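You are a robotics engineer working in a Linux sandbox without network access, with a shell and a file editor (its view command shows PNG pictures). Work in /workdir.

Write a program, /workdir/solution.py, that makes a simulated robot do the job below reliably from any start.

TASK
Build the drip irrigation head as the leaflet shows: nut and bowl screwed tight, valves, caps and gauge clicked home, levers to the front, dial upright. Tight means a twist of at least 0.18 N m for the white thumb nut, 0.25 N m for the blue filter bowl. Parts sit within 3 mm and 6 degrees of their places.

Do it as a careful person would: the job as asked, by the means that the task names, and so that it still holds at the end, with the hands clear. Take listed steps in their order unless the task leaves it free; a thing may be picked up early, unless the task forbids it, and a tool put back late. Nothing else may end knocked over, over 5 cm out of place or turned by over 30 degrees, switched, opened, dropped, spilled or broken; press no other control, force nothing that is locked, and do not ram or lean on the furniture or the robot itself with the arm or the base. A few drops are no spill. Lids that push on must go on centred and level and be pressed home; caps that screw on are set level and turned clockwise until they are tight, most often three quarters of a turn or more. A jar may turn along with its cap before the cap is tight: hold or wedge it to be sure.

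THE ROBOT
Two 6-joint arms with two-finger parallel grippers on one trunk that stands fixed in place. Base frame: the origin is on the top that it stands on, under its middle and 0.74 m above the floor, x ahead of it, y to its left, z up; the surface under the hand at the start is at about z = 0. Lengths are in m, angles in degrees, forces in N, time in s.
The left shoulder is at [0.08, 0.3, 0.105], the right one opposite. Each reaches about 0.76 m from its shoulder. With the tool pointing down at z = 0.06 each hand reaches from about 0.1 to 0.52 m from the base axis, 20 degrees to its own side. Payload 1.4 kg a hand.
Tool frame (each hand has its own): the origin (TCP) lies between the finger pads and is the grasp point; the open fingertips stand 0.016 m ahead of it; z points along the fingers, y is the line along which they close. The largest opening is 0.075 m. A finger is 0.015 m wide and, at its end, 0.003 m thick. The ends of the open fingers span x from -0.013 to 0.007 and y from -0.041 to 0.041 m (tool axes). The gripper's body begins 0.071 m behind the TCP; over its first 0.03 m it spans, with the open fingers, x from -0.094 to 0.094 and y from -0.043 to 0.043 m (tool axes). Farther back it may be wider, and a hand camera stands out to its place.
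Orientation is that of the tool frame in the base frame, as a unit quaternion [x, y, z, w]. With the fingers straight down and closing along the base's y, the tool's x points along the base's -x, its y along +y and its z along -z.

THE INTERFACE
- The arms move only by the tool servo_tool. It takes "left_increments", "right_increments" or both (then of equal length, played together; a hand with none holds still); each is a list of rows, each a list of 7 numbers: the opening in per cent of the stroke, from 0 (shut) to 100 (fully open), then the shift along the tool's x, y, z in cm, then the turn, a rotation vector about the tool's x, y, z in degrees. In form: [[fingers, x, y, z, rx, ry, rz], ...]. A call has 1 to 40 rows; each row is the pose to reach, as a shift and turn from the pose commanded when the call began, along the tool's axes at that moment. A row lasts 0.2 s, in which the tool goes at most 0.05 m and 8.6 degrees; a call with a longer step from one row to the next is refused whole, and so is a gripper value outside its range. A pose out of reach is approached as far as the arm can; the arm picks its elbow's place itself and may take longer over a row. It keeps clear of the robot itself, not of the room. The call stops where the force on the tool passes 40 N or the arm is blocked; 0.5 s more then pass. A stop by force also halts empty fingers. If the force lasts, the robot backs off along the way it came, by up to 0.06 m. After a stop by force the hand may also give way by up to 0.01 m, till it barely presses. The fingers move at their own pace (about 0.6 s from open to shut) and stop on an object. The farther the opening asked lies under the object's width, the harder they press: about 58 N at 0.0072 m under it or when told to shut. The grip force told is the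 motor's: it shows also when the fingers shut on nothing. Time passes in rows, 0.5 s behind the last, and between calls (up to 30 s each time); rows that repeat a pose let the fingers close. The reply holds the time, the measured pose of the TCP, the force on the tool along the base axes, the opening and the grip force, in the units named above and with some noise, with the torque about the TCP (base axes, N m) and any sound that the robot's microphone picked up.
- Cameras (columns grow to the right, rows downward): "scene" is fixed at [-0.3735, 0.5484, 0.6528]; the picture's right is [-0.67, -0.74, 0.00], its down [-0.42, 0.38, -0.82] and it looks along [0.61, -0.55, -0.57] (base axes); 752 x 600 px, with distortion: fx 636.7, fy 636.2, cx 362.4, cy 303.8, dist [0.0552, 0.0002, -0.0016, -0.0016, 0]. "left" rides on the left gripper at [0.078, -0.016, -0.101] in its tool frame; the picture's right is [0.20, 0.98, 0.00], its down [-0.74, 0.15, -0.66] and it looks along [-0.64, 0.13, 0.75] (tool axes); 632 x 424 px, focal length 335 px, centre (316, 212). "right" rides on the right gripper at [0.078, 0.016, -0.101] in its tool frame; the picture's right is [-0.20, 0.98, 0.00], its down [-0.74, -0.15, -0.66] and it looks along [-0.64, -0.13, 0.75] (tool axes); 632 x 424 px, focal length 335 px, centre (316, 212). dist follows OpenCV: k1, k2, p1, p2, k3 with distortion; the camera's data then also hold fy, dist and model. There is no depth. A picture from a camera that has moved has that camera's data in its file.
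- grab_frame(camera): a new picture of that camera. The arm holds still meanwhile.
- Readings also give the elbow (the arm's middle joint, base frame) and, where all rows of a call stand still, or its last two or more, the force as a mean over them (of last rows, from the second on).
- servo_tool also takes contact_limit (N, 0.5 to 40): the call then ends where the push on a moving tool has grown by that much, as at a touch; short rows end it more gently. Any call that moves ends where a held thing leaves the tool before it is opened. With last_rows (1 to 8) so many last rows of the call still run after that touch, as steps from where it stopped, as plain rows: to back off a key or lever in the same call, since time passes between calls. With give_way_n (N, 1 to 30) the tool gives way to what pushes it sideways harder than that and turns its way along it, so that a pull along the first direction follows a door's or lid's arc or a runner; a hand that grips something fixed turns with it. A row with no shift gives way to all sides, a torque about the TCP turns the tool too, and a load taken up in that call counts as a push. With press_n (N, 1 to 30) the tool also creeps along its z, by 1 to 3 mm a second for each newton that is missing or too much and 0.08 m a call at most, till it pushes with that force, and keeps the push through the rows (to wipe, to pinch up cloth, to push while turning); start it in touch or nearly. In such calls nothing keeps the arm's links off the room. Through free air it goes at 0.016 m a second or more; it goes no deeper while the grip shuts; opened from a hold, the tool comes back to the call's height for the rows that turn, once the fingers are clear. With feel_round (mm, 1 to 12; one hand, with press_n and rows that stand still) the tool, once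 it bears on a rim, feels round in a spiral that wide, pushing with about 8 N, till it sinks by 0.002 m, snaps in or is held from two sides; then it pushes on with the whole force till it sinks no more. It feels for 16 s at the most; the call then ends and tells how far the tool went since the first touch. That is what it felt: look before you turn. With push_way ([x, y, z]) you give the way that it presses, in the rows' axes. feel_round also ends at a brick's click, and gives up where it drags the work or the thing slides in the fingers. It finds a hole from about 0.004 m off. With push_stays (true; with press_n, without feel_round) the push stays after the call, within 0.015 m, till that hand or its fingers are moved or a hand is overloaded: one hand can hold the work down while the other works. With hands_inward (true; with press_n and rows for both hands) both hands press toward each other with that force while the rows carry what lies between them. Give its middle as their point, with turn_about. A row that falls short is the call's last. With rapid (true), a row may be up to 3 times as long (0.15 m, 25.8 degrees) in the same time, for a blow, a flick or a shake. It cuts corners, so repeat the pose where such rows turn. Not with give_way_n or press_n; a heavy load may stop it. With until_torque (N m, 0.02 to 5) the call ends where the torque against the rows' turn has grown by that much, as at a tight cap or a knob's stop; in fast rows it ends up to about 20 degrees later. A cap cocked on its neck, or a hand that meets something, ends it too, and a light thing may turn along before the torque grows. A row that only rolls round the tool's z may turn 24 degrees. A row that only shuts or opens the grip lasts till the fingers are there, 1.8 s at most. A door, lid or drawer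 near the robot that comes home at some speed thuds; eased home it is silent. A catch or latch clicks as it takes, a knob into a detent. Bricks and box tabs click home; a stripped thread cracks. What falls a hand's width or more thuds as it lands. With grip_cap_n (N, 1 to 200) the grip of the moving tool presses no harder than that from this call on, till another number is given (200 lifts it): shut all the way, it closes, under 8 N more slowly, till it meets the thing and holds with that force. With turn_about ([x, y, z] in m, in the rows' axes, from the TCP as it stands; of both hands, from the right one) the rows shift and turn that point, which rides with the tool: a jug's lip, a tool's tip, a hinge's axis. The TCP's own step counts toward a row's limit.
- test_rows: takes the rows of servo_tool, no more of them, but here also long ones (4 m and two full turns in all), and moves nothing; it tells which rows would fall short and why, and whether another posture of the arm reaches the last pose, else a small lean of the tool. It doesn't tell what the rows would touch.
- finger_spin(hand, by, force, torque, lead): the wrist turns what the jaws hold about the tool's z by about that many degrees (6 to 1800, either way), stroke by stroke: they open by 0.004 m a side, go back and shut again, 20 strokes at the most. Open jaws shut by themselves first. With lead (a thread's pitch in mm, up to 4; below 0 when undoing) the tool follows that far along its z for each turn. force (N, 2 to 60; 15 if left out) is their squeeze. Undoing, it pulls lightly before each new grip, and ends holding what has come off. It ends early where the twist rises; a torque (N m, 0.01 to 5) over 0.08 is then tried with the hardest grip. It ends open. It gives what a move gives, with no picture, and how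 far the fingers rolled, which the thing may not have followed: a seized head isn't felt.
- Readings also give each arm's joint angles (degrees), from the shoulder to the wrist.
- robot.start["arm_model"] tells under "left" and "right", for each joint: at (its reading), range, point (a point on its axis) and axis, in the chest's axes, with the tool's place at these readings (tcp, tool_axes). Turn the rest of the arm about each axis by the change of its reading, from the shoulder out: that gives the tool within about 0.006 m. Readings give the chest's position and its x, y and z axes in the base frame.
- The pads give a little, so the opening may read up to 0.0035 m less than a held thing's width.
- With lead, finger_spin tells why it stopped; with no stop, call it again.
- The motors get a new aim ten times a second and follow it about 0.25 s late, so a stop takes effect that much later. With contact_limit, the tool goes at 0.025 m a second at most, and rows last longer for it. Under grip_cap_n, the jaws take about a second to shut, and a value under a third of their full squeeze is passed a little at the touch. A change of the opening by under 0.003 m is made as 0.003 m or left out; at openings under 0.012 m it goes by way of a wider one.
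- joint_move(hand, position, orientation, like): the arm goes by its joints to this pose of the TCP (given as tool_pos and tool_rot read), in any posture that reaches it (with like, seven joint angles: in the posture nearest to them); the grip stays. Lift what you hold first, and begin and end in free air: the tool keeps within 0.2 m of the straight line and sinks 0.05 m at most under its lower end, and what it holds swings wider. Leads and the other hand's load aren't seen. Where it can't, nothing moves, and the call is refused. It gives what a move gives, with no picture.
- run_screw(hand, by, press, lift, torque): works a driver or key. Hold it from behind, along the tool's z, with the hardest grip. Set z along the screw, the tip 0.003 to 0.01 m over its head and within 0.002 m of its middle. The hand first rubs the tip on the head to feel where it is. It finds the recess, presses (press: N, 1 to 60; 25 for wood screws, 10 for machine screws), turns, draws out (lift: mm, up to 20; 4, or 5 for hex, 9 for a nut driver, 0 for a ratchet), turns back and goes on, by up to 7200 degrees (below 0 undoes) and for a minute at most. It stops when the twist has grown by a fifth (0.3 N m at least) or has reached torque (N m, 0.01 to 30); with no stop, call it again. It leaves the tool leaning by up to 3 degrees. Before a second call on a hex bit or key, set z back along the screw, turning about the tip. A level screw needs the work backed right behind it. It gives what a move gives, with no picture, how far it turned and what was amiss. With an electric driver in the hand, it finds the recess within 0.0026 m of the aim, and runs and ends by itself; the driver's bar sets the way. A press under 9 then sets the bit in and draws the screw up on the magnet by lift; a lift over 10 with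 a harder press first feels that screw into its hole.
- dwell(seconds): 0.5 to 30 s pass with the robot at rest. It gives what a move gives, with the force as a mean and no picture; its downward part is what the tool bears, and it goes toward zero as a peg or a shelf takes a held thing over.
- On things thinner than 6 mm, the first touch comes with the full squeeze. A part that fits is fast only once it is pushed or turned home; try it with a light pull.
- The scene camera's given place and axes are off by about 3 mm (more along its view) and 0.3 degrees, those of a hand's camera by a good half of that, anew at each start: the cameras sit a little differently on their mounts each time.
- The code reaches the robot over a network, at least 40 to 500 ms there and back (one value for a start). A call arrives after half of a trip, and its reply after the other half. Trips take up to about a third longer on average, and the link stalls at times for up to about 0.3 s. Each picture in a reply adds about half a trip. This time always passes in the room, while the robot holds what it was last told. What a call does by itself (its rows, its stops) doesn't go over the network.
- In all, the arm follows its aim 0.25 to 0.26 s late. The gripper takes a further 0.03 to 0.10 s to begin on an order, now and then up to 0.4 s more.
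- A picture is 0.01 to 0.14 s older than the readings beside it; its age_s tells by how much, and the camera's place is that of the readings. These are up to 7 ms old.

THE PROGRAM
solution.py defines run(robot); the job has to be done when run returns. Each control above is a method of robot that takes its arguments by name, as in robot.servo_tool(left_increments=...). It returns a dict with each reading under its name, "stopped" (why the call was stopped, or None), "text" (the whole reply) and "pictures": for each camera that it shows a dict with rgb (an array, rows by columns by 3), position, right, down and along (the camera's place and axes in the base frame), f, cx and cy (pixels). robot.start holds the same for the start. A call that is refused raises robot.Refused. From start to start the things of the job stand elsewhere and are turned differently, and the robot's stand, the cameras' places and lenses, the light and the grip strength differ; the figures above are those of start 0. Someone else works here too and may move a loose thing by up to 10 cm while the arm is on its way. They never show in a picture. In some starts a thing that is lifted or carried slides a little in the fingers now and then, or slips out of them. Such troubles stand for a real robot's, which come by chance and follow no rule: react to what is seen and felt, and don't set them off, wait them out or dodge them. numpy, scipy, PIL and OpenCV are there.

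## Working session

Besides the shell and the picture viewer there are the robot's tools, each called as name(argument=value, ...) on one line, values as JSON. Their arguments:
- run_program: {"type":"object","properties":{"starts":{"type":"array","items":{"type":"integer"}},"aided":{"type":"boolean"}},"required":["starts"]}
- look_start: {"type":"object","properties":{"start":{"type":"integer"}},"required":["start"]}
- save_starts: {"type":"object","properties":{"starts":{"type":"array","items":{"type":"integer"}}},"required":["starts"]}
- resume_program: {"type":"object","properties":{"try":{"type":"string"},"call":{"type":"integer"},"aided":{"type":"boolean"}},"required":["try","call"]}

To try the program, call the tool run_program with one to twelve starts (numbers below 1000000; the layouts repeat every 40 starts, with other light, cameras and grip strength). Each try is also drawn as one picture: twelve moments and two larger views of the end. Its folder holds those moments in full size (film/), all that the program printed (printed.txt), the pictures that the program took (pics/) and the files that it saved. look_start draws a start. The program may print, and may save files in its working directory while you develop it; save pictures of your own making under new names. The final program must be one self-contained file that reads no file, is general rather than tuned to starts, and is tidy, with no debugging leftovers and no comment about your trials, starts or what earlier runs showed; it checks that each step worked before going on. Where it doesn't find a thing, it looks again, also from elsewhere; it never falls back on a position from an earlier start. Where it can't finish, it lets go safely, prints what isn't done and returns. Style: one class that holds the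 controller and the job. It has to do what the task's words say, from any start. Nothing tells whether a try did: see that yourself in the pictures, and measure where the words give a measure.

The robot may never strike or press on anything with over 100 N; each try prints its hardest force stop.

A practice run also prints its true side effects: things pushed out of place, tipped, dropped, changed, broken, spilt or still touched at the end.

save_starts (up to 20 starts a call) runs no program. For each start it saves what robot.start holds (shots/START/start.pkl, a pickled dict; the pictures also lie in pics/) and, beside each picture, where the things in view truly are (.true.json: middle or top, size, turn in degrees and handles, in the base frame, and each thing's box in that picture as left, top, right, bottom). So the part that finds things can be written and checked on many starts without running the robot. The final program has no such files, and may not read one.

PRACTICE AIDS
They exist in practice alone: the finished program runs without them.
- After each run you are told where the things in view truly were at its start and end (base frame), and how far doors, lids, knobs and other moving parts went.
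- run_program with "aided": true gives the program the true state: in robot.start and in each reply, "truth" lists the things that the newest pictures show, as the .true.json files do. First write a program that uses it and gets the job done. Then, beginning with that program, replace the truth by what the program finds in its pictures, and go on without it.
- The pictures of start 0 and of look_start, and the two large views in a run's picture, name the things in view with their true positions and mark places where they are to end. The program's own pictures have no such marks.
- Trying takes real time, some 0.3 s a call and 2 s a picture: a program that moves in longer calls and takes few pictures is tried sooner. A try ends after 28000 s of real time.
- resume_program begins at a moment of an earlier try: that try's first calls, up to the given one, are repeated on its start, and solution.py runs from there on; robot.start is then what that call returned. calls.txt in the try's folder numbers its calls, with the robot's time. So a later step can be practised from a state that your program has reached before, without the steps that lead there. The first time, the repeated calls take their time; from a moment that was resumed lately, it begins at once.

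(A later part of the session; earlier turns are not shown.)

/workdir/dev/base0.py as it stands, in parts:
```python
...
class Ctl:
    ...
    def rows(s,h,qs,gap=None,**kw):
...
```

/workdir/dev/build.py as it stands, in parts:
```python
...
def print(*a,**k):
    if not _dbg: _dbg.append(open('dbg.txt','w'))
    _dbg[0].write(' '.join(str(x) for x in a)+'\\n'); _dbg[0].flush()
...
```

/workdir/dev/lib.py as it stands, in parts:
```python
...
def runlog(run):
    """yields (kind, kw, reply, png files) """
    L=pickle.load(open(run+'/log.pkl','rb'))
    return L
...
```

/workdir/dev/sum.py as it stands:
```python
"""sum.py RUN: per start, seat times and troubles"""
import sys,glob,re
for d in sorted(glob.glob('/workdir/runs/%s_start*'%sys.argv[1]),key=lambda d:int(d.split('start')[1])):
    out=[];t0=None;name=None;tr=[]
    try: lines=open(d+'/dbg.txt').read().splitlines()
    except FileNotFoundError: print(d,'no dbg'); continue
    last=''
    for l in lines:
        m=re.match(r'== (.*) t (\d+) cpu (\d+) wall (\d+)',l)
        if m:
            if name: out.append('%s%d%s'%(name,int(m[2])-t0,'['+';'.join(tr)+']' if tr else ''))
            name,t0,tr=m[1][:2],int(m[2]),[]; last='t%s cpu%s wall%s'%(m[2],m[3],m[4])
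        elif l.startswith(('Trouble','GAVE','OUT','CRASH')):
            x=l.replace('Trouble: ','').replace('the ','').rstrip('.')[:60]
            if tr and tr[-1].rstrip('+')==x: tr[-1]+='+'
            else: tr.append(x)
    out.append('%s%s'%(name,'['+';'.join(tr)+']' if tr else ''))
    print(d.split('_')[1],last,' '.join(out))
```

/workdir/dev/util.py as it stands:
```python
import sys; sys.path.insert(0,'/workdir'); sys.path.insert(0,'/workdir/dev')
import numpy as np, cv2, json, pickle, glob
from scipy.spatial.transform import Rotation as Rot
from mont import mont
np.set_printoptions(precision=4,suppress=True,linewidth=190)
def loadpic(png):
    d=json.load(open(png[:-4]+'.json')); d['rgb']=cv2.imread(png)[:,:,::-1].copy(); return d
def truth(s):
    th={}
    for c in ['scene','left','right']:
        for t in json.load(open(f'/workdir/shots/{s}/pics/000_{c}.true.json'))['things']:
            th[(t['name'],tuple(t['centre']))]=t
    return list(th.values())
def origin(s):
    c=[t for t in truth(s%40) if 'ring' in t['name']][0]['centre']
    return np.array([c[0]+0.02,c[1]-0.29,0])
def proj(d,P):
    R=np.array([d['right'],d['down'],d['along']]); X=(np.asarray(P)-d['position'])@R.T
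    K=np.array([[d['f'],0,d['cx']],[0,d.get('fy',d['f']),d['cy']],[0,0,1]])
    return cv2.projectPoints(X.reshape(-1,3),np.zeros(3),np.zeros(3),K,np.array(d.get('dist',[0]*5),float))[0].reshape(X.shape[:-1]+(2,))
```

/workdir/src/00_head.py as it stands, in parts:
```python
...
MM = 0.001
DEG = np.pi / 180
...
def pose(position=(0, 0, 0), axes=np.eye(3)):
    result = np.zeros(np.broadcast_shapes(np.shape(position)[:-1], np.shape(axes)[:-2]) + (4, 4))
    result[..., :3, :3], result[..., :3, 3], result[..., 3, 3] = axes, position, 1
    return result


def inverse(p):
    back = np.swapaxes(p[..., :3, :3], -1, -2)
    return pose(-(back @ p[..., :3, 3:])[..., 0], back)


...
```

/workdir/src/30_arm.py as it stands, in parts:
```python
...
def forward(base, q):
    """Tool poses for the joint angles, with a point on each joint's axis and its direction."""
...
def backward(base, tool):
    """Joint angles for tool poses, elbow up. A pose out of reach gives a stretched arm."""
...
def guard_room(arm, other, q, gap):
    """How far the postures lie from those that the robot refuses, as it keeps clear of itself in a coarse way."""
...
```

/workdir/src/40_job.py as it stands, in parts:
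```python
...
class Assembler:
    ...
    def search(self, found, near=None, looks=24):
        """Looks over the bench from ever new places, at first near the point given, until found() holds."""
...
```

run_program(starts=[148,158,142,143,135,124,140,122,156,137,132,159], aided=true)

```text
start 148: the program ran to its end; ended at 1390 s after 605 calls; force stops 1, the hardest at 40 N; side effects: none; picture: runs/032_start148/film.png
truly, at the start (base frame, m): red sealing ring middle [0.25, 0.22, 0.015], turned -90.0 degrees; orange filter pack middle [0.163, -0.012, 0.007], turned 67.0 degrees; orange filter pack middle [0.473, -0.058, 0.007], turned 9.0 degrees; orange filter pack middle [0.368, 0.148, 0.007], turned -11.0 degrees; white thumb nut middle [0.28, 0.323, 0.008], turned -68.0 degrees; blue filter bowl middle [0.516, 0.199, 0.029], turned -91.0 degrees; pressure gauge middle [0.4, -0.115, 0.03], turned -90.0 degrees; red valve middle [0.392, -0.325, 0.042], turned -90.0 degrees; black outlet head middle [0.143, -0.333, 0.013], turned -139.0 degrees; blue valve middle [0.392, -0.195, 0.042], turned -90.0 degrees; black outlet head middle [0.156, -0.416, 0.016], turned -60.0 degrees; yellow valve middle [0.392, -0.39, 0.042], turned -90.0 degrees; black outlet head middle [0.336, -0.344, 0.016], turned -97.0 degrees; green valve middle [0.392, -0.26, 0.042], turned -90.0 degrees; black outlet head middle [0.252, -0.35, 0.016], turned -119.0 degrees; drip manifold middle [0.27, -0.07, 0.07], turned -90.0 degrees
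truly, at the end (base frame, m): red sealing ring middle [0.27, 0.065, 0.053], turned -164.0 degrees; blue filter bowl middle [0.27, 0.065, 0.111], turned 102.0 degrees; small white cap middle [0.27, 0.065, 0.164], turned -51.0 degrees; pressure gauge middle [0.27, -0.02, 0.066], turned -90.0 degrees; red valve middle [0.262, -0.09, 0.078], turned -90.0 degrees; black outlet head middle [0.143, -0.333, 0.013], turned -139.0 degrees; blue valve middle [0.262, -0.142, 0.078], turned -90.0 degrees; black outlet head middle [0.27, -0.142, 0.116], turned -88.0 degrees; yellow valve middle [0.261, -0.194, 0.078], turned -89.0 degrees; black outlet head middle [0.268, -0.195, 0.117], turned -92.0 degrees; green valve middle [0.262, -0.247, 0.078], turned -86.0 degrees; black outlet head middle [0.27, -0.09, 0.116], turned -93.0 degrees

start 158: the program ran to its end; ended at 1397 s after 645 calls; force stops 0; side effects: none; picture: runs/032_start158/film.png
truly, at the start (base frame, m): red sealing ring middle [0.25, 0.22, 0.015], turned -90.0 degrees; orange filter pack middle [0.456, 0.0, 0.007], turned 61.0 degrees; orange filter pack middle [0.112, 0.114, 0.007], turned -90.0 degrees; orange filter pack middle [0.259, 0.338, 0.007], turned -165.0 degrees; orange filter pack middle [0.335, 0.434, 0.007], turned -98.0 degrees; white thumb nut middle [0.358, 0.25, 0.008], turned 117.0 degrees; blue filter bowl middle [0.46, 0.139, 0.029], turned 12.0 degrees; pressure gauge middle [0.398, -0.063, 0.02], turned 176.0 degrees; red valve middle [0.392, -0.325, 0.042], turned -90.0 degrees; black outlet head middle [0.148, -0.284, 0.013], turned 97.0 degrees; blue valve middle [0.392, -0.195, 0.042], turned -90.0 degrees; black outlet head middle [0.189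, -0.376, 0.016], turned -117.0 degrees; yellow valve middle [0.392, -0.39, 0.042], turned -90.0 degrees; black outlet head middle [0.221, -0.329, 0.016], turned -85.0 degrees; green valve middle [0.392, -0.26, 0.042], turned -90.0 degrees; black outlet head middle [0.172, -0.434, 0.013], turned -38.0 degrees
truly, at the end (base frame, m): blue filter bowl middle [0.27, 0.065, 0.111], turned 152.0 degrees; small white cap middle [0.27, 0.065, 0.164], turned 33.0 degrees; pressure gauge middle [0.27, -0.02, 0.066], turned -90.0 degrees; red valve middle [0.262, -0.09, 0.078], turned -90.0 degrees; black outlet head middle [0.148, -0.284, 0.013], turned 97.0 degrees; blue valve middle [0.262, -0.142, 0.078], turned -89.0 degrees; yellow valve middle [0.262, -0.194, 0.078], turned -90.0 degrees; black outlet head middle [0.27, -0.09, 0.116], turned -90.0 degrees; green valve middle [0.262, -0.246, 0.078], turned -89.0 degrees

start 142: the program ran to its end; ended at 1455 s after 699 calls; force stops 0; side effects: none; picture: runs/032_start142/film.png
truly, at the start (base frame, m): red sealing ring middle [0.25, 0.32, 0.015], turned -90.0 degrees; orange filter pack middle [0.592, 0.232, 0.007], turned 19.0 degrees; orange filter pack middle [0.476, 0.399, 0.007], turned 99.0 degrees; orange filter pack middle [0.24, 0.417, 0.007], turned -116.0 degrees; white thumb nut middle [0.309, 0.445, 0.008], turned 37.0 degrees; blue filter bowl middle [0.399, 0.249, 0.029], turned 69.0 degrees; red valve middle [0.392, -0.225, 0.042], turned -90.0 degrees; black outlet head middle [0.152, -0.28, 0.013], turned -153.0 degrees; blue valve middle [0.392, -0.095, 0.042], turned -90.0 degrees; black outlet head middle [0.227, -0.349, 0.013], turned -143.0 degrees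; yellow valve middle [0.392, -0.29, 0.042], turned -90.0 degrees; black outlet head middle [0.269, -0.247, 0.016], turned -116.0 degrees; green valve middle [0.392, -0.16, 0.042], turned -90.0 degrees; black outlet head middle [0.288, -0.298, 0.016], turned -94.0 degrees; drip manifold middle [0.27, 0.03, 0.07], turned -90.0 degrees; leaflet middle [0.654, -0.088, 0.133], turned -91.0 degrees
truly, at the end (base frame, m): red sealing ring middle [0.27, 0.164, 0.053], turned -93.0 degrees; blue filter bowl middle [0.27, 0.165, 0.111], turned 172.0 degrees; small white cap middle [0.27, 0.165, 0.164], turned -72.0 degrees; pressure gauge middle [0.27, 0.08, 0.066], turned -89.0 degrees; red valve middle [0.262, 0.01, 0.078], turned -89.0 degrees; black outlet head middle [0.27, -0.146, 0.116], turned -90.0 degrees; blue valve middle [0.262, -0.042, 0.078], turned -90.0 degrees; black outlet head middle [0.27, -0.095, 0.116], turned -87.0 degrees; yellow valve middle [0.262, -0.094, 0.078], turned -90.0 degrees; black outlet head middle [0.27, 0.01, 0.116], turned 1.0 degrees; green valve middle [0.262, -0.146, 0.078], turned -89.0 degrees; black outlet head middle [0.27, -0.042, 0.116], turned -90.0 degrees

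start 143: the program ran to its end; ended at 1392 s after 688 calls; force stops 0; side effects: none; picture: runs/032_start143/film.png
truly, at the start (base frame, m): red sealing ring middle [0.25, 0.32, 0.015], turned -90.0 degrees; orange filter pack middle [0.448, 0.084, 0.007], turned 44.0 degrees; orange filter pack middle [0.127, 0.11, 0.007], turned 130.0 degrees; orange filter pack middle [0.602, 0.207, 0.007], turned 145.0 degrees; orange filter pack middle [0.534, 0.411, 0.007], turned 121.0 degrees; white thumb nut middle [0.428, 0.339, 0.008], turned -81.0 degrees; blue filter bowl middle [0.392, 0.214, 0.056], turned -106.0 degrees; small white cap middle [0.347, 0.105, 0.009], turned -77.0 degrees; red valve middle [0.392, -0.225, 0.042], turned -90.0 degrees; black outlet head middle [0.158, -0.245, 0.013], turned -18.0 degrees; blue valve middle [0.392, -0.095, 0.042], turned -90.0 degrees; black outlet head middle [0.283, -0.344, 0.016], turned -91.0 degrees; yellow valve middle [0.392, -0.29, 0.042], turned -90.0 degrees; black outlet head middle [0.216, -0.255, 0.013], turned -16.0 degrees; green valve middle [0.392, -0.16, 0.042], turned -90.0 degrees; black outlet head middle [0.271, -0.252, 0.013], turned 90.0 degrees
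truly, at the end (base frame, m): blue filter bowl middle [0.27, 0.165, 0.111], turned -111.0 degrees; small white cap middle [0.27, 0.165, 0.164], turned -32.0 degrees; pressure gauge middle [0.27, 0.08, 0.066], turned -90.0 degrees; red valve middle [0.262, 0.01, 0.078], turned -90.0 degrees; black outlet head middle [0.27, -0.094, 0.116], turned -90.0 degrees; blue valve middle [0.262, -0.042, 0.078], turned -89.0 degrees; black outlet head middle [0.27, 0.01, 0.116], turned 2.0 degrees; yellow valve middle [0.262, -0.095, 0.078], turned -85.0 degrees; black outlet head middle [0.269, -0.146, 0.117], turned 0.0 degrees; green valve middle [0.262, -0.147, 0.078], turned -85.0 degrees; black outlet head middle [0.27, -0.042, 0.117], turned 180.0 degrees

start 135: the program ran to its end; ended at 1708 s after 695 calls; force stops 0; side effects: none; picture: runs/032_start135/film.png
truly, at the start (base frame, m): red sealing ring middle [0.25, 0.52, 0.015], turned -90.0 degrees; orange filter pack middle [0.489, 0.688, 0.007], turned -79.0 degrees; orange filter pack middle [0.162, 0.281, 0.007], turned 175.0 degrees; orange filter pack middle [0.388, 0.349, 0.007], turned -31.0 degrees; orange filter pack middle [0.128, 0.423, 0.007], turned -158.0 degrees; white thumb nut middle [0.31, 0.64, 0.008], turned 107.0 degrees; blue filter bowl middle [0.416, 0.541, 0.029], turned -175.0 degrees; small white cap middle [0.345, 0.284, 0.009], turned -96.0 degrees; pressure gauge middle [0.441, 0.216, 0.017], turned 113.0 degrees; red valve middle [0.392, -0.025, 0.042], turned -90.0 degrees; black outlet head middle [0.134, -0.017, 0.013], turned 25.0 degrees; blue valve middle [0.392, 0.105, 0.042], turned -90.0 degrees; black outlet head middle [0.179, -0.108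, 0.016], turned -83.0 degrees; yellow valve middle [0.392, -0.09, 0.042], turned -90.0 degrees; black outlet head middle [0.198, -0.028, 0.016], turned -95.0 degrees; green valve middle [0.392, 0.04, 0.042], turned -90.0 degrees
truly, at the end (base frame, m): red sealing ring middle [0.271, 0.366, 0.053], turned 177.0 degrees; orange filter pack middle [0.162, 0.281, 0.007], turned 175.0 degrees; blue filter bowl middle [0.27, 0.366, 0.111], turned -124.0 degrees; small white cap middle [0.27, 0.366, 0.164], turned 9.0 degrees; pressure gauge middle [0.27, 0.281, 0.066], turned -89.0 degrees; red valve middle [0.262, 0.211, 0.078], turned -95.0 degrees; black outlet head middle [0.27, 0.055, 0.116], turned -177.0 degrees; blue valve middle [0.262, 0.159, 0.078], turned -94.0 degrees; black outlet head middle [0.27, 0.159, 0.116], turned -88.0 degrees; yellow valve middle [0.262, 0.107, 0.078], turned -91.0 degrees; black outlet head middle [0.27, 0.211, 0.116], turned -88.0 degrees; green valve middle [0.262, 0.055, 0.078], turned -90.0 degrees; black outlet head middle [0.27, 0.107, 0.116], turned 5.0 degrees; drip manifold middle [0.27, 0.231, 0.07], turned -90.0 degrees

start 124: the program ran to its end; ended at 1636 s after 663 calls; force stops 0; side effects: none; picture: runs/032_start124/film.png
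truly, at the start (base frame, m): red sealing ring middle [0.25, 0.22, 0.015], turned -90.0 degrees; orange filter pack middle [0.127, 0.158, 0.007], turned -79.0 degrees; orange filter pack middle [0.165, 0.0, 0.007], turned 5.0 degrees; orange filter pack middle [0.48, -0.088, 0.007], turned 102.0 degrees; orange filter pack middle [0.081, 0.006, 0.007], turned 175.0 degrees; white thumb nut middle [0.329, 0.253, 0.008], turned -165.0 degrees; blue filter bowl middle [0.51, 0.308, 0.029], turned 145.0 degrees; small white cap middle [0.373, 0.052, 0.009], turned -96.0 degrees; pressure gauge middle [0.398, -0.037, 0.024], turned -1.0 degrees; red valve middle [0.392, -0.325, 0.042], turned -90.0 degrees; black outlet head middle [0.154, -0.358, 0.016], turned -115.0 degrees; blue valve middle [0.392, -0.195, 0.042], turned -90.0 degrees; black outlet head middle [0.253, -0.457, 0.016], turned -69.0 degrees; yellow valve middle [0.392, -0.39, 0.042], turned -90.0 degrees; black outlet head middle [0.301, -0.335, 0.016], turned -72.0 degrees; green valve middle [0.392, -0.26, 0.042], turned -90.0 degrees
truly, at the end (base frame, m): red sealing ring middle [0.269, 0.064, 0.053], turned -67.0 degrees; blue filter bowl middle [0.27, 0.065, 0.111], turned 70.0 degrees; small white cap middle [0.27, 0.065, 0.164], turned -97.0 degrees; pressure gauge middle [0.27, -0.02, 0.066], turned -90.0 degrees; red valve middle [0.262, -0.09, 0.078], turned -89.0 degrees; black outlet head middle [0.27, -0.246, 0.116], turned -91.0 degrees; blue valve middle [0.262, -0.142, 0.078], turned -90.0 degrees; black outlet head middle [0.269, -0.142, 0.116], turned -1.0 degrees; yellow valve middle [0.262, -0.194, 0.078], turned -90.0 degrees; black outlet head middle [0.27, -0.09, 0.116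], turned -92.0 degrees; green valve middle [0.262, -0.246, 0.078], turned -88.0 degrees; black outlet head middle [0.27, -0.194, 0.116], turned -86.0 degrees

start 140: the program ran to its end; ended at 1347 s after 642 calls; force stops 0; side effects: none; picture: runs/032_start140/film.png
truly, at the start (base frame, m): red sealing ring middle [0.2, 0.57, 0.015], turned -90.0 degrees; orange filter pack middle [0.485, 0.52, 0.007], turned 171.0 degrees; orange filter pack middle [0.035, 0.446, 0.007], turned 119.0 degrees; orange filter pack middle [0.352, 0.573, 0.007], turned -161.0 degrees; orange filter pack middle [0.066, 0.61, 0.007], turned -49.0 degrees; white thumb nut middle [0.209, 0.703, 0.008], turned -112.0 degrees; blue filter bowl middle [0.35, 0.445, 0.029], turned 75.0 degrees; small white cap middle [0.352, 0.355, 0.009], turned 11.0 degrees; pressure gauge middle [0.35, 0.235, 0.03], turned -90.0 degrees; red valve middle [0.342, 0.025, 0.042], turned -90.0 degrees; black outlet head middle [0.057, 0.15, 0.013], turned -58.0 degrees; blue valve middle [0.342, 0.155, 0.042], turned -90.0 degrees; black outlet head middle [0.105, -0.027, 0.013], turned -52.0 degrees; yellow valve middle [0.342, -0.04, 0.042], turned -90.0 degrees; black outlet head middle [0.29, -0.007, 0.016], turned -54.0 degrees; green valve middle [0.342, 0.09, 0.042], turned -90.0 degrees
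truly, at the end (base frame, m): red sealing ring middle [0.22, 0.415, 0.053], turned -60.0 degrees; blue filter bowl middle [0.22, 0.415, 0.111], turned -114.0 degrees; pressure gauge middle [0.22, 0.33, 0.066], turned -90.0 degrees; red valve middle [0.212, 0.26, 0.078], turned -91.0 degrees; black outlet head middle [0.22, 0.156, 0.116], turned 2.0 degrees; blue valve middle [0.212, 0.208, 0.078], turned -90.0 degrees; black outlet head middle [0.22, 0.104, 0.116], turned 3.0 degrees; yellow valve middle [0.212, 0.156, 0.078], turned -91.0 degrees; black outlet head middle [0.22, 0.208, 0.116], turned -91.0 degrees; green valve middle [0.212, 0.104, 0.078], turned -91.0 degrees; black outlet head middle [0.22, 0.26, 0.116], turned -91.0 degrees; drip manifold middle [0.22, 0.28, 0.07], turned -90.0 degrees

start 122: the program ran to its end; ended at 1556 s after 740 calls; force stops 0; side effects: none; picture: runs/032_start122/film.png
truly, at the start (base frame, m): red sealing ring middle [0.25, 0.22, 0.015], turned -90.0 degrees; orange filter pack middle [0.574, 0.279, 0.007], turned 112.0 degrees; orange filter pack middle [0.371, 0.162, 0.007], turned 107.0 degrees; orange filter pack middle [0.409, 0.278, 0.007], turned 165.0 degrees; orange filter pack middle [0.045, 0.158, 0.007], turned 131.0 degrees; white thumb nut middle [0.33, 0.261, 0.008], turned -165.0 degrees; blue filter bowl middle [0.48, 0.16, 0.029], turned 74.0 degrees; pressure gauge middle [0.368, -0.078, 0.017], turned 46.0 degrees; red valve middle [0.392, -0.325, 0.042], turned -90.0 degrees; black outlet head middle [0.193, -0.357, 0.016], turned -97.0 degrees; blue valve middle [0.392, -0.195, 0.042], turned -90.0 degrees; yellow valve middle [0.392, -0.39, 0.042], turned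 -90.0 degrees; black outlet head middle [0.163, -0.239, 0.013], turned 25.0 degrees; green valve middle [0.392, -0.26, 0.042], turned -90.0 degrees; black outlet head middle [0.329, -0.452, 0.016], turned -82.0 degrees; drip manifold middle [0.27, -0.07, 0.07], turned -90.0 degrees
truly, at the end (base frame, m): red sealing ring middle [0.27, 0.064, 0.053], turned -76.0 degrees; blue filter bowl middle [0.27, 0.065, 0.111], turned 145.0 degrees; small white cap middle [0.27, 0.065, 0.164], turned -82.0 degrees; pressure gauge middle [0.27, -0.02, 0.066], turned -88.0 degrees; red valve middle [0.262, -0.09, 0.078], turned -89.0 degrees; black outlet head middle [0.27, -0.09, 0.116], turned -2.0 degrees; blue valve middle [0.262, -0.142, 0.078], turned -92.0 degrees; black outlet head middle [0.27, -0.194, 0.117], turned -89.0 degrees; yellow valve middle [0.262, -0.194, 0.078], turned -89.0 degrees; black outlet head middle [0.27, -0.246, 0.116], turned 180.0 degrees; green valve middle [0.262, -0.246, 0.078], turned -90.0 degrees; black outlet head middle [0.27, -0.142, 0.116], turned -91.0 degrees

start 156: the program ran to its end; ended at 1550 s after 685 calls; force stops 0; side effects: none; picture: runs/032_start156/film.png
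truly, at the start (base frame, m): red sealing ring middle [0.25, 0.27, 0.015], turned -90.0 degrees; orange filter pack middle [0.416, 0.18, 0.007], turned -96.0 degrees; orange filter pack middle [0.474, 0.087, 0.007], turned -163.0 degrees; orange filter pack middle [0.357, 0.397, 0.007], turned 51.0 degrees; orange filter pack middle [0.387, 0.299, 0.007], turned -121.0 degrees; white thumb nut middle [0.222, 0.403, 0.008], turned -71.0 degrees; blue filter bowl middle [0.5, 0.306, 0.029], turned -139.0 degrees; small white cap middle [0.4, 0.112, 0.009], turned -110.0 degrees; pressure gauge middle [0.412, -0.018, 0.018], turned 15.0 degrees; red valve middle [0.392, -0.275, 0.042], turned -90.0 degrees; black outlet head middle [0.168, -0.327, 0.016], turned -78.0 degrees; blue valve middle [0.392, -0.145, 0.042], turned -90.0 degrees; black outlet head middle [0.169, -0.253, 0.013], turned 4.0 degrees; yellow valve middle [0.392, -0.34, 0.042], turned -90.0 degrees; black outlet head middle [0.221, -0.308, 0.013], turned 106.0 degrees; green valve middle [0.392, -0.21, 0.042], turned -90.0 degrees
truly, at the end (base frame, m): red sealing ring middle [0.27, 0.114, 0.053], turned -81.0 degrees; blue filter bowl middle [0.27, 0.115, 0.111], turned 87.0 degrees; small white cap middle [0.27, 0.115, 0.164], turned -109.0 degrees; pressure gauge middle [0.27, 0.03, 0.066], turned -90.0 degrees; red valve middle [0.262, -0.04, 0.078], turned -89.0 degrees; black outlet head middle [0.27, -0.092, 0.116], turned -88.0 degrees; blue valve middle [0.262, -0.092, 0.078], turned -89.0 degrees; black outlet head middle [0.27, -0.196, 0.116], turned 179.0 degrees; yellow valve middle [0.262, -0.145, 0.079], turned -89.0 degrees; black outlet head middle [0.269, -0.145, 0.118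], turned 179.0 degrees; green valve middle [0.262, -0.196, 0.078], turned -90.0 degrees; black outlet head middle [0.27, -0.04, 0.116], turned -92.0 degrees

start 137: the program ran to its end; ended at 1592 s after 807 calls; force stops 2, the hardest at 44 N; side effects: none; picture: runs/032_start137/film.png
truly, at the start (base frame, m): red sealing ring middle [0.25, 0.32, 0.015], turned -90.0 degrees; orange filter pack middle [0.121, 0.212, 0.007], turned 105.0 degrees; orange filter pack middle [0.337, 0.469, 0.007], turned 73.0 degrees; orange filter pack middle [0.177, 0.032, 0.007], turned 71.0 degrees; orange filter pack middle [0.226, 0.461, 0.007], turned 119.0 degrees; white thumb nut middle [0.382, 0.353, 0.008], turned 56.0 degrees; blue filter bowl middle [0.465, 0.207, 0.029], turned -60.0 degrees; small white cap middle [0.428, 0.099, 0.009], turned -115.0 degrees; pressure gauge middle [0.454, 0.037, 0.022], turned 158.0 degrees; red valve middle [0.392, -0.225, 0.042], turned -90.0 degrees; black outlet head middle [0.252, -0.22, 0.016], turned -90.0 degrees; blue valve middle [0.392, -0.095, 0.042], turned -90.0 degrees; black outlet head middle [0.295, -0.369, 0.013], turned -117.0 degrees; yellow valve middle [0.392, -0.29, 0.042], turned -90.0 degrees; black outlet head middle [0.229, -0.281, 0.016], turned -111.0 degrees; green valve middle [0.392, -0.16, 0.042], turned -90.0 degrees
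truly, at the end (base frame, m): red sealing ring middle [0.269, 0.165, 0.053], turned -80.0 degrees; blue filter bowl middle [0.27, 0.165, 0.111], turned 135.0 degrees; small white cap middle [0.27, 0.165, 0.164], turned -99.0 degrees; pressure gauge middle [0.27, 0.08, 0.066], turned -90.0 degrees; red valve middle [0.262, 0.01, 0.078], turned -89.0 degrees; black outlet head middle [0.27, -0.094, 0.116], turned -90.0 degrees; blue valve middle [0.263, -0.042, 0.078], turned -93.0 degrees; black outlet head middle [0.27, -0.146, 0.117], turned -179.0 degrees; yellow valve middle [0.262, -0.094, 0.078], turned -90.0 degrees; black outlet head middle [0.27, 0.01, 0.116], turned -179.0 degrees; green valve middle [0.262, -0.146, 0.078], turned -88.0 degrees; black outlet head middle [0.27, -0.043, 0.117], turned -89.0 degrees

start 132: the program ran to its end; ended at 1350 s after 655 calls; force stops 0; side effects: none; picture: runs/032_start132/film.png
truly, at the start (base frame, m): red sealing ring middle [0.25, 0.42, 0.015], turned -90.0 degrees; orange filter pack middle [0.178, 0.114, 0.007], turned -100.0 degrees; orange filter pack middle [0.47, 0.217, 0.007], turned 150.0 degrees; orange filter pack middle [0.165, 0.245, 0.007], turned 21.0 degrees; orange filter pack middle [0.168, 0.371, 0.007], turned 110.0 degrees; blue filter bowl middle [0.366, 0.445, 0.056], turned -51.0 degrees; small white cap middle [0.368, 0.211, 0.009], turned 106.0 degrees; pressure gauge middle [0.4, 0.085, 0.03], turned -90.0 degrees; red valve middle [0.392, -0.125, 0.042], turned -90.0 degrees; black outlet head middle [0.156, -0.137, 0.013], turned -46.0 degrees; blue valve middle [0.392, 0.005, 0.042], turned -90.0 degrees; black outlet head middle [0.166,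 -0.216, 0.016], turned -103.0 degrees; yellow valve middle [0.392, -0.19, 0.042], turned -90.0 degrees; black outlet head middle [0.25, -0.18, 0.016], turned -114.0 degrees; green valve middle [0.392, -0.06, 0.042], turned -90.0 degrees; black outlet head middle [0.303, -0.148, 0.016], turned -121.0 degrees
truly, at the end (base frame, m): red sealing ring middle [0.269, 0.265, 0.053], turned -110.0 degrees; blue filter bowl middle [0.27, 0.265, 0.111], turned -49.0 degrees; small white cap middle [0.27, 0.265, 0.164], turned 167.0 degrees; pressure gauge middle [0.27, 0.18, 0.066], turned -90.0 degrees; red valve middle [0.262, 0.11, 0.078], turned -90.0 degrees; black outlet head middle [0.27, -0.047, 0.117], turned 179.0 degrees; blue valve middle [0.262, 0.058, 0.078], turned -89.0 degrees; black outlet head middle [0.27, 0.11, 0.117], turned 90.0 degrees; yellow valve middle [0.263, 0.006, 0.079], turned -89.0 degrees; black outlet head middle [0.27, 0.058, 0.116], turned -88.0 degrees; green valve middle [0.262, -0.047, 0.078], turned -88.0 degrees; black outlet head middle [0.271, 0.006, 0.117], turned -2.0 degrees; drip manifold middle [0.27, 0.13, 0.07], turned -90.0 degrees

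start 159: the program ran to its end; ended at 1594 s after 661 calls; force stops 0; side effects: none; picture: runs/032_start159/film.png
truly, at the start (base frame, m): red sealing ring middle [0.25, 0.32, 0.015], turned -90.0 degrees; orange filter pack middle [0.194, 0.446, 0.007], turned -63.0 degrees; orange filter pack middle [0.092, 0.067, 0.007], turned -126.0 degrees; orange filter pack middle [0.452, 0.136, 0.007], turned -49.0 degrees; orange filter pack middle [0.177, 0.273, 0.007], turned -87.0 degrees; white thumb nut middle [0.29, 0.428, 0.008], turned 154.0 degrees; blue filter bowl middle [0.441, 0.36, 0.029], turned 37.0 degrees; small white cap middle [0.384, 0.098, 0.009], turned 141.0 degrees; pressure gauge middle [0.4, -0.015, 0.03], turned -90.0 degrees; red valve middle [0.392, -0.225, 0.042], turned -90.0 degrees; black outlet head middle [0.187, -0.212, 0.013], turned -12.0 degrees; blue valve middle [0.392, -0.095, 0.042], turned -90.0 degrees; black outlet head middle [0.253, -0.268, 0.016], turned -117.0 degrees; yellow valve middle [0.392, -0.29, 0.042], turned -90.0 degrees; black outlet head middle [0.303, -0.243, 0.016], turned -84.0 degrees; green valve middle [0.392, -0.16, 0.042], turned -90.0 degrees
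truly, at the end (base frame, m): red sealing ring middle [0.27, 0.165, 0.053], turned -179.0 degrees; blue filter bowl middle [0.27, 0.165, 0.111], turned 170.0 degrees; small white cap middle [0.27, 0.165, 0.164], turned -173.0 degrees; pressure gauge middle [0.27, 0.08, 0.066], turned -90.0 degrees; red valve middle [0.262, 0.01, 0.078], turned -89.0 degrees; black outlet head middle [0.269, -0.146, 0.116], turned -2.0 degrees; blue valve middle [0.262, -0.042, 0.078], turned -89.0 degrees; black outlet head middle [0.27, 0.01, 0.116], turned -180.0 degrees; yellow valve middle [0.262, -0.094, 0.078], turned -88.0 degrees; black outlet head middle [0.27, -0.094, 0.116], turned -90.0 degrees; green valve middle [0.262, -0.146, 0.078], turned -89.0 degrees; black outlet head middle [0.27, -0.042, 0.116], turned -1.0 degrees
```

```bash
cd /workdir; python3 dev/sum.py 032 | cut -c1-420; grep -h "Trouble\|GAVE\|CRASH" runs/032_*/dbg.txt | sort | uniq -c | sort -rn
```

```text
start122 t1554 cpu72 wall2472 ri91 pa88[left arm fell short+] pa41 pa44 pa50 nu325 bo209 ga74[gauge is not where it was seen] ca50 re88 bl44 ye41 gr31 he42 he46 he81 he125 en
start124 t1632 cpu50 wall2506 ri88 pa56 pa48 pa60[pack is not where it was seen] pa65 nu375 bo232 ga124 ca73 re55 bl50 ye57 gr50 he49 he55 he50 he53 en
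start132 t1346 cpu63 wall2268 ri53 pa40 pa42 pa47 pa44 nu276 bo206[bowl is not where it was seen] ga41 ca61 re58 bl43 ye39 gr36 he84 he52 he43 he108 en
start135 t1704 cpu70 wall2384 ri83 pa58 pa48 pa63 pa72[left arm fell short++++;GAVE UP pack] nu321 bo221 ga106 ca51 re51 bl43 ye61 gr61 he61 he59 he105 he159 en
start137 t1587 cpu93 wall2385 ri53 pa45 pa75[fingers did not close on pack (gap 0 mm);pack is not where it was seen] pa46 pa42 nu291 bo230 ga258[gauge did not click home+] ca38 re45 bl47 ye39 gr45 he44 he43 he45 he109 en
start140 t1344 cpu72 wall2209 ri32 pa41 pa42 pa35 pa39 nu312 bo206 ga38 ca58[fingers did not close on cap (gap 0 mm);cap is not where it was seen] re47 bl41 ye44 gr43 he43 he58 he122 he76 en
start142 t1452 cpu78 wall2353 ri53 pa48 pa48 pa44 pa46 nu309 bo223 ga42 ca53 re63 bl45 ye46 gr42 he53 he48 he74 he134[right arm fell short+] en
start143 t1389 cpu84 wall2204 ri56 pa36 pa41 pa45 pa42 nu288 bo186 ga42 ca39 re56 bl35 ye38 gr40 he50 he99 he125 he106 en
start148 t1390 cpu81 wall2216 ri71 pa51 pa54 pa51[pack is not where it was seen] pa47 nu301 bo221 ga53 ca62 re53 bl37 ye50 gr45 he44 he48 he48 he83[right arm fell short++++;GAVE UP head] en
start156 t1547 cpu83 wall2381 ri62 pa37 pa43 pa53 pa44 nu315 bo196 ga109 ca52 re53 bl42 ye45 gr33 he48 he50 he82 he121 en
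start158 t1397 cpu83 wall2158 ri57 pa40 pa45[pack is not where it was seen] pa41 pa82 nu279 bo247 ga44 ca48 re43 bl41 ye39 gr36 he45 he45 he113 he61[right arm fell short++++++++;GAVE UP head] en
start159 t1591 cpu66 wall2466 ri73 pa40 pa61[pack is not where it was seen] pa43 pa57 nu342 bo272 ga57 ca58 re85[red valve slid through fingers] bl51 ye51 gr44 he51 he53 he45 he137[right arm fell short] en
     17 Trouble: the right arm fell short.
      7 Trouble: the left arm fell short.
      5 Trouble: the pack is not where it was seen.
      2 Trouble: the gauge did not click home.
      2 GAVE UP head
      1 Trouble: the red valve slid through the fingers.
      1 Trouble: the gauge is not where it was seen.
      1 Trouble: the fingers did not close on the pack (gap 0 mm).
      1 Trouble: the fingers did not close on the cap (gap 0 mm).
      1 Trouble: the cap is not where it was seen.
      1 Trouble: the bowl is not where it was seen.
      1 GAVE UP pack
```

```bash
cd /workdir/dev; export OMP_NUM_THREADS=1; cat > short2.py <<'EOF'
from lib import *
import re
for run in sorted(glob.glob('/workdir/runs/%s_*'%sys.argv[1])):
    L=runlog(run); prev={}
    for i,(n,kw,r) in enumerate(L):
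        if n=='servo_tool' and 'text' in r:
            side=list(kw)[0].split('_')[0]; a=L[i+1][1]; sg=1 if side=='left' else -1
            if 'out of reach' in r['text']:
                m=re.search(r'\(row (\d+): ([^;]*); short by (\S+) m',r['text']); rows=np.array(list(kw.values())[0])
                arm=SimpleNamespace(base=np.array([0.06,0.3*sg,0.105]),side=sg); o=SimpleNamespace(base=np.array([0.06,-0.3*sg,0.105]),side=-sg)
                end=forward(arm.base,a['aim'])[0]; mv=pose(rows[:,1:4]/100,Rotation.from_rotvec(rows[:,4:]*DEG).as_matrix()); T=end@inverse(mv[-1])@mv
                q=backward(arm.base,T); k=int(m[1])-1; gap=r[side+'_finger_gap']
                g=guard_room(arm,o,q,gap)/MM
                print(run[-3:],r['t'],side[0],'row %d/%d'%(k+1,len(rows)),m[2][-12:],m[3],'gap %.0f'%(gap/MM),'g',g[max(k-2,0):k+1].round().astype(int),'end %.0f'%g[-1],'meas %.0f'%(guard_room(arm,o,a['q'][None],gap)[0]/MM),'g75 %.0f'%(guard_room(arm,o,q[k][None],0.075)[0]/MM),'z %.0f'%(T[k,2,3]/MM),(q[k]/DEG).round().astype(int))
EOF
python3 short2.py 032
```

```text
122 191.4 l row 1/3 robot's body 0.004 gap 56 g [3] end 3 meas 16 g75 -1 z 23 [-103  -31  150   47  -10  -43]
122 214.2 l row 1/3 robot's body 0.006 gap 56 g [-1] end -1 meas 19 g75 -0 z 20 [-97 -29 149  50  12  48]
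135 342.6 l row 4/9 robot's body 0.012 gap 57 g [ 1 -3 -6] end -4 meas -1 g75 -8 z 41 [  4 -40 149  62   1 -32]
135 355.3 l row 3/9 robot's body 0.007 gap 57 g [ 5  1 -2] end -2 meas 0 g75 -10 z 55 [ 41  -7 142  71  20 -34]
135 368.3 l row 6/9 robot's body 0.007 gap 57 g [-1 -1  0] end 1 meas -1 g75 -2 z 36 [  7 -31 148  61   5 -28]
135 381.1 l row 3/9 robot's body 0.004 gap 57 g [ 7  3 -1] end -1 meas 0 g75 -9 z 55 [ 41  -7 142  71  21 -34]
135 396.8 l row 4/7 robot's body 0.005 gap 57 g [3 3 4] end 4 meas 4 g75 4 z 18 [  1 -27 150  56   3 -20]
142 1333.5 r row 2/10 robot's body 0.005 gap 46 g [4 2] end -5 meas 4 g75 -7 z 67 [-34 -12 138  76 -14  31]
142 1349.0 r row 4/9 robot's body 0.012 gap 46 g [10  1 -6] end -6 meas 2 g75 -17 z 48 [-32 -15 144  69 -15  33]
148 1321.5 r row 2/9 robot's body 0.004 gap 41 g [3 3] end -7 meas 2 g75 -9 z 63 [  3 -14 137  76   2 -40]
148 1337.3 r row 4/9 robot's body 0.012 gap 41 g [ 9  1 -8] end -8 meas 4 g75 -18 z 43 [  3 -18 143  70   2 -40]
148 1351.7 r row 4/10 robot's body 0.005 gap 41 g [ 9  6 -1] end -7 meas 4 g75 -11 z 50 [  3 -16 141  72   2 -40]
148 1366.1 r row 4/10 robot's body 0.005 gap 41 g [10  5 -2] end -8 meas 4 g75 -11 z 50 [  3 -16 141  72   2 -40]
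148 1380.7 r row 4/10 robot's body 0.007 gap 41 g [ 9  5 -2] end -8 meas 5 g75 -11 z 49 [  3 -16 141  72   2 -40]
158 1346.3 r row 3/9 robot's body 0.004 gap 41 g [ 3 -1 -4] end -6 meas -2 g75 -19 z 59 [-44  -6 142  75 -17  38]
158 1350.0 r row 11/19 robot's body 0.002 gap 41 g [-2 -4 -5] end 1 meas -1 g75 -19 z 104 [-54 -16 138  86 -23  23]
158 1355.9 r row 4/9 robot's body 0.01 gap 41 g [ 5 -1 -7] end -6 meas -1 g75 -23 z 51 [-45  -6 144  73 -18  37]
158 1360.2 r row 14/20 robot's body 0.001 gap 41 g [-1 -3 -5] end 2 meas 0 g75 -18 z 108 [-59 -18 138  86 -26  15]
158 1366.2 r row 4/9 robot's body 0.01 gap 41 g [ 7 -1 -8] end -8 meas -0 g75 -25 z 51 [-41 -12 144  73 -16  43]
158 1377.1 r row 5/10 robot's body 0.012 gap 41 g [  6  -2 -10] end -9 meas -0 g75 -26 z 51 [-42 -12 145  72 -16  41]
158 1381.4 r row 14/19 robot's body 0.001 gap 41 g [-1 -3 -5] end 2 meas -0 g75 -19 z 110 [-58 -23 138  86 -26  18]
158 1387.4 r row 4/9 robot's body 0.008 gap 41 g [ 7  0 -6] end -6 meas -1 g75 -22 z 51 [-44  -6 144  73 -18  37]
158 1392.1 r row 16/20 robot's body 0.003 gap 41 g [-2 -3 -4] end -4 meas 0 g75 -17 z 112 [-59 -20 137  86 -26  16]
159 1463.3 r row 6/9 robot's body 0.005 gap 38 g [8 7 6] end 6 meas 9 g75 6 z 39 [ 72 -47 158  55  47  79]
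```

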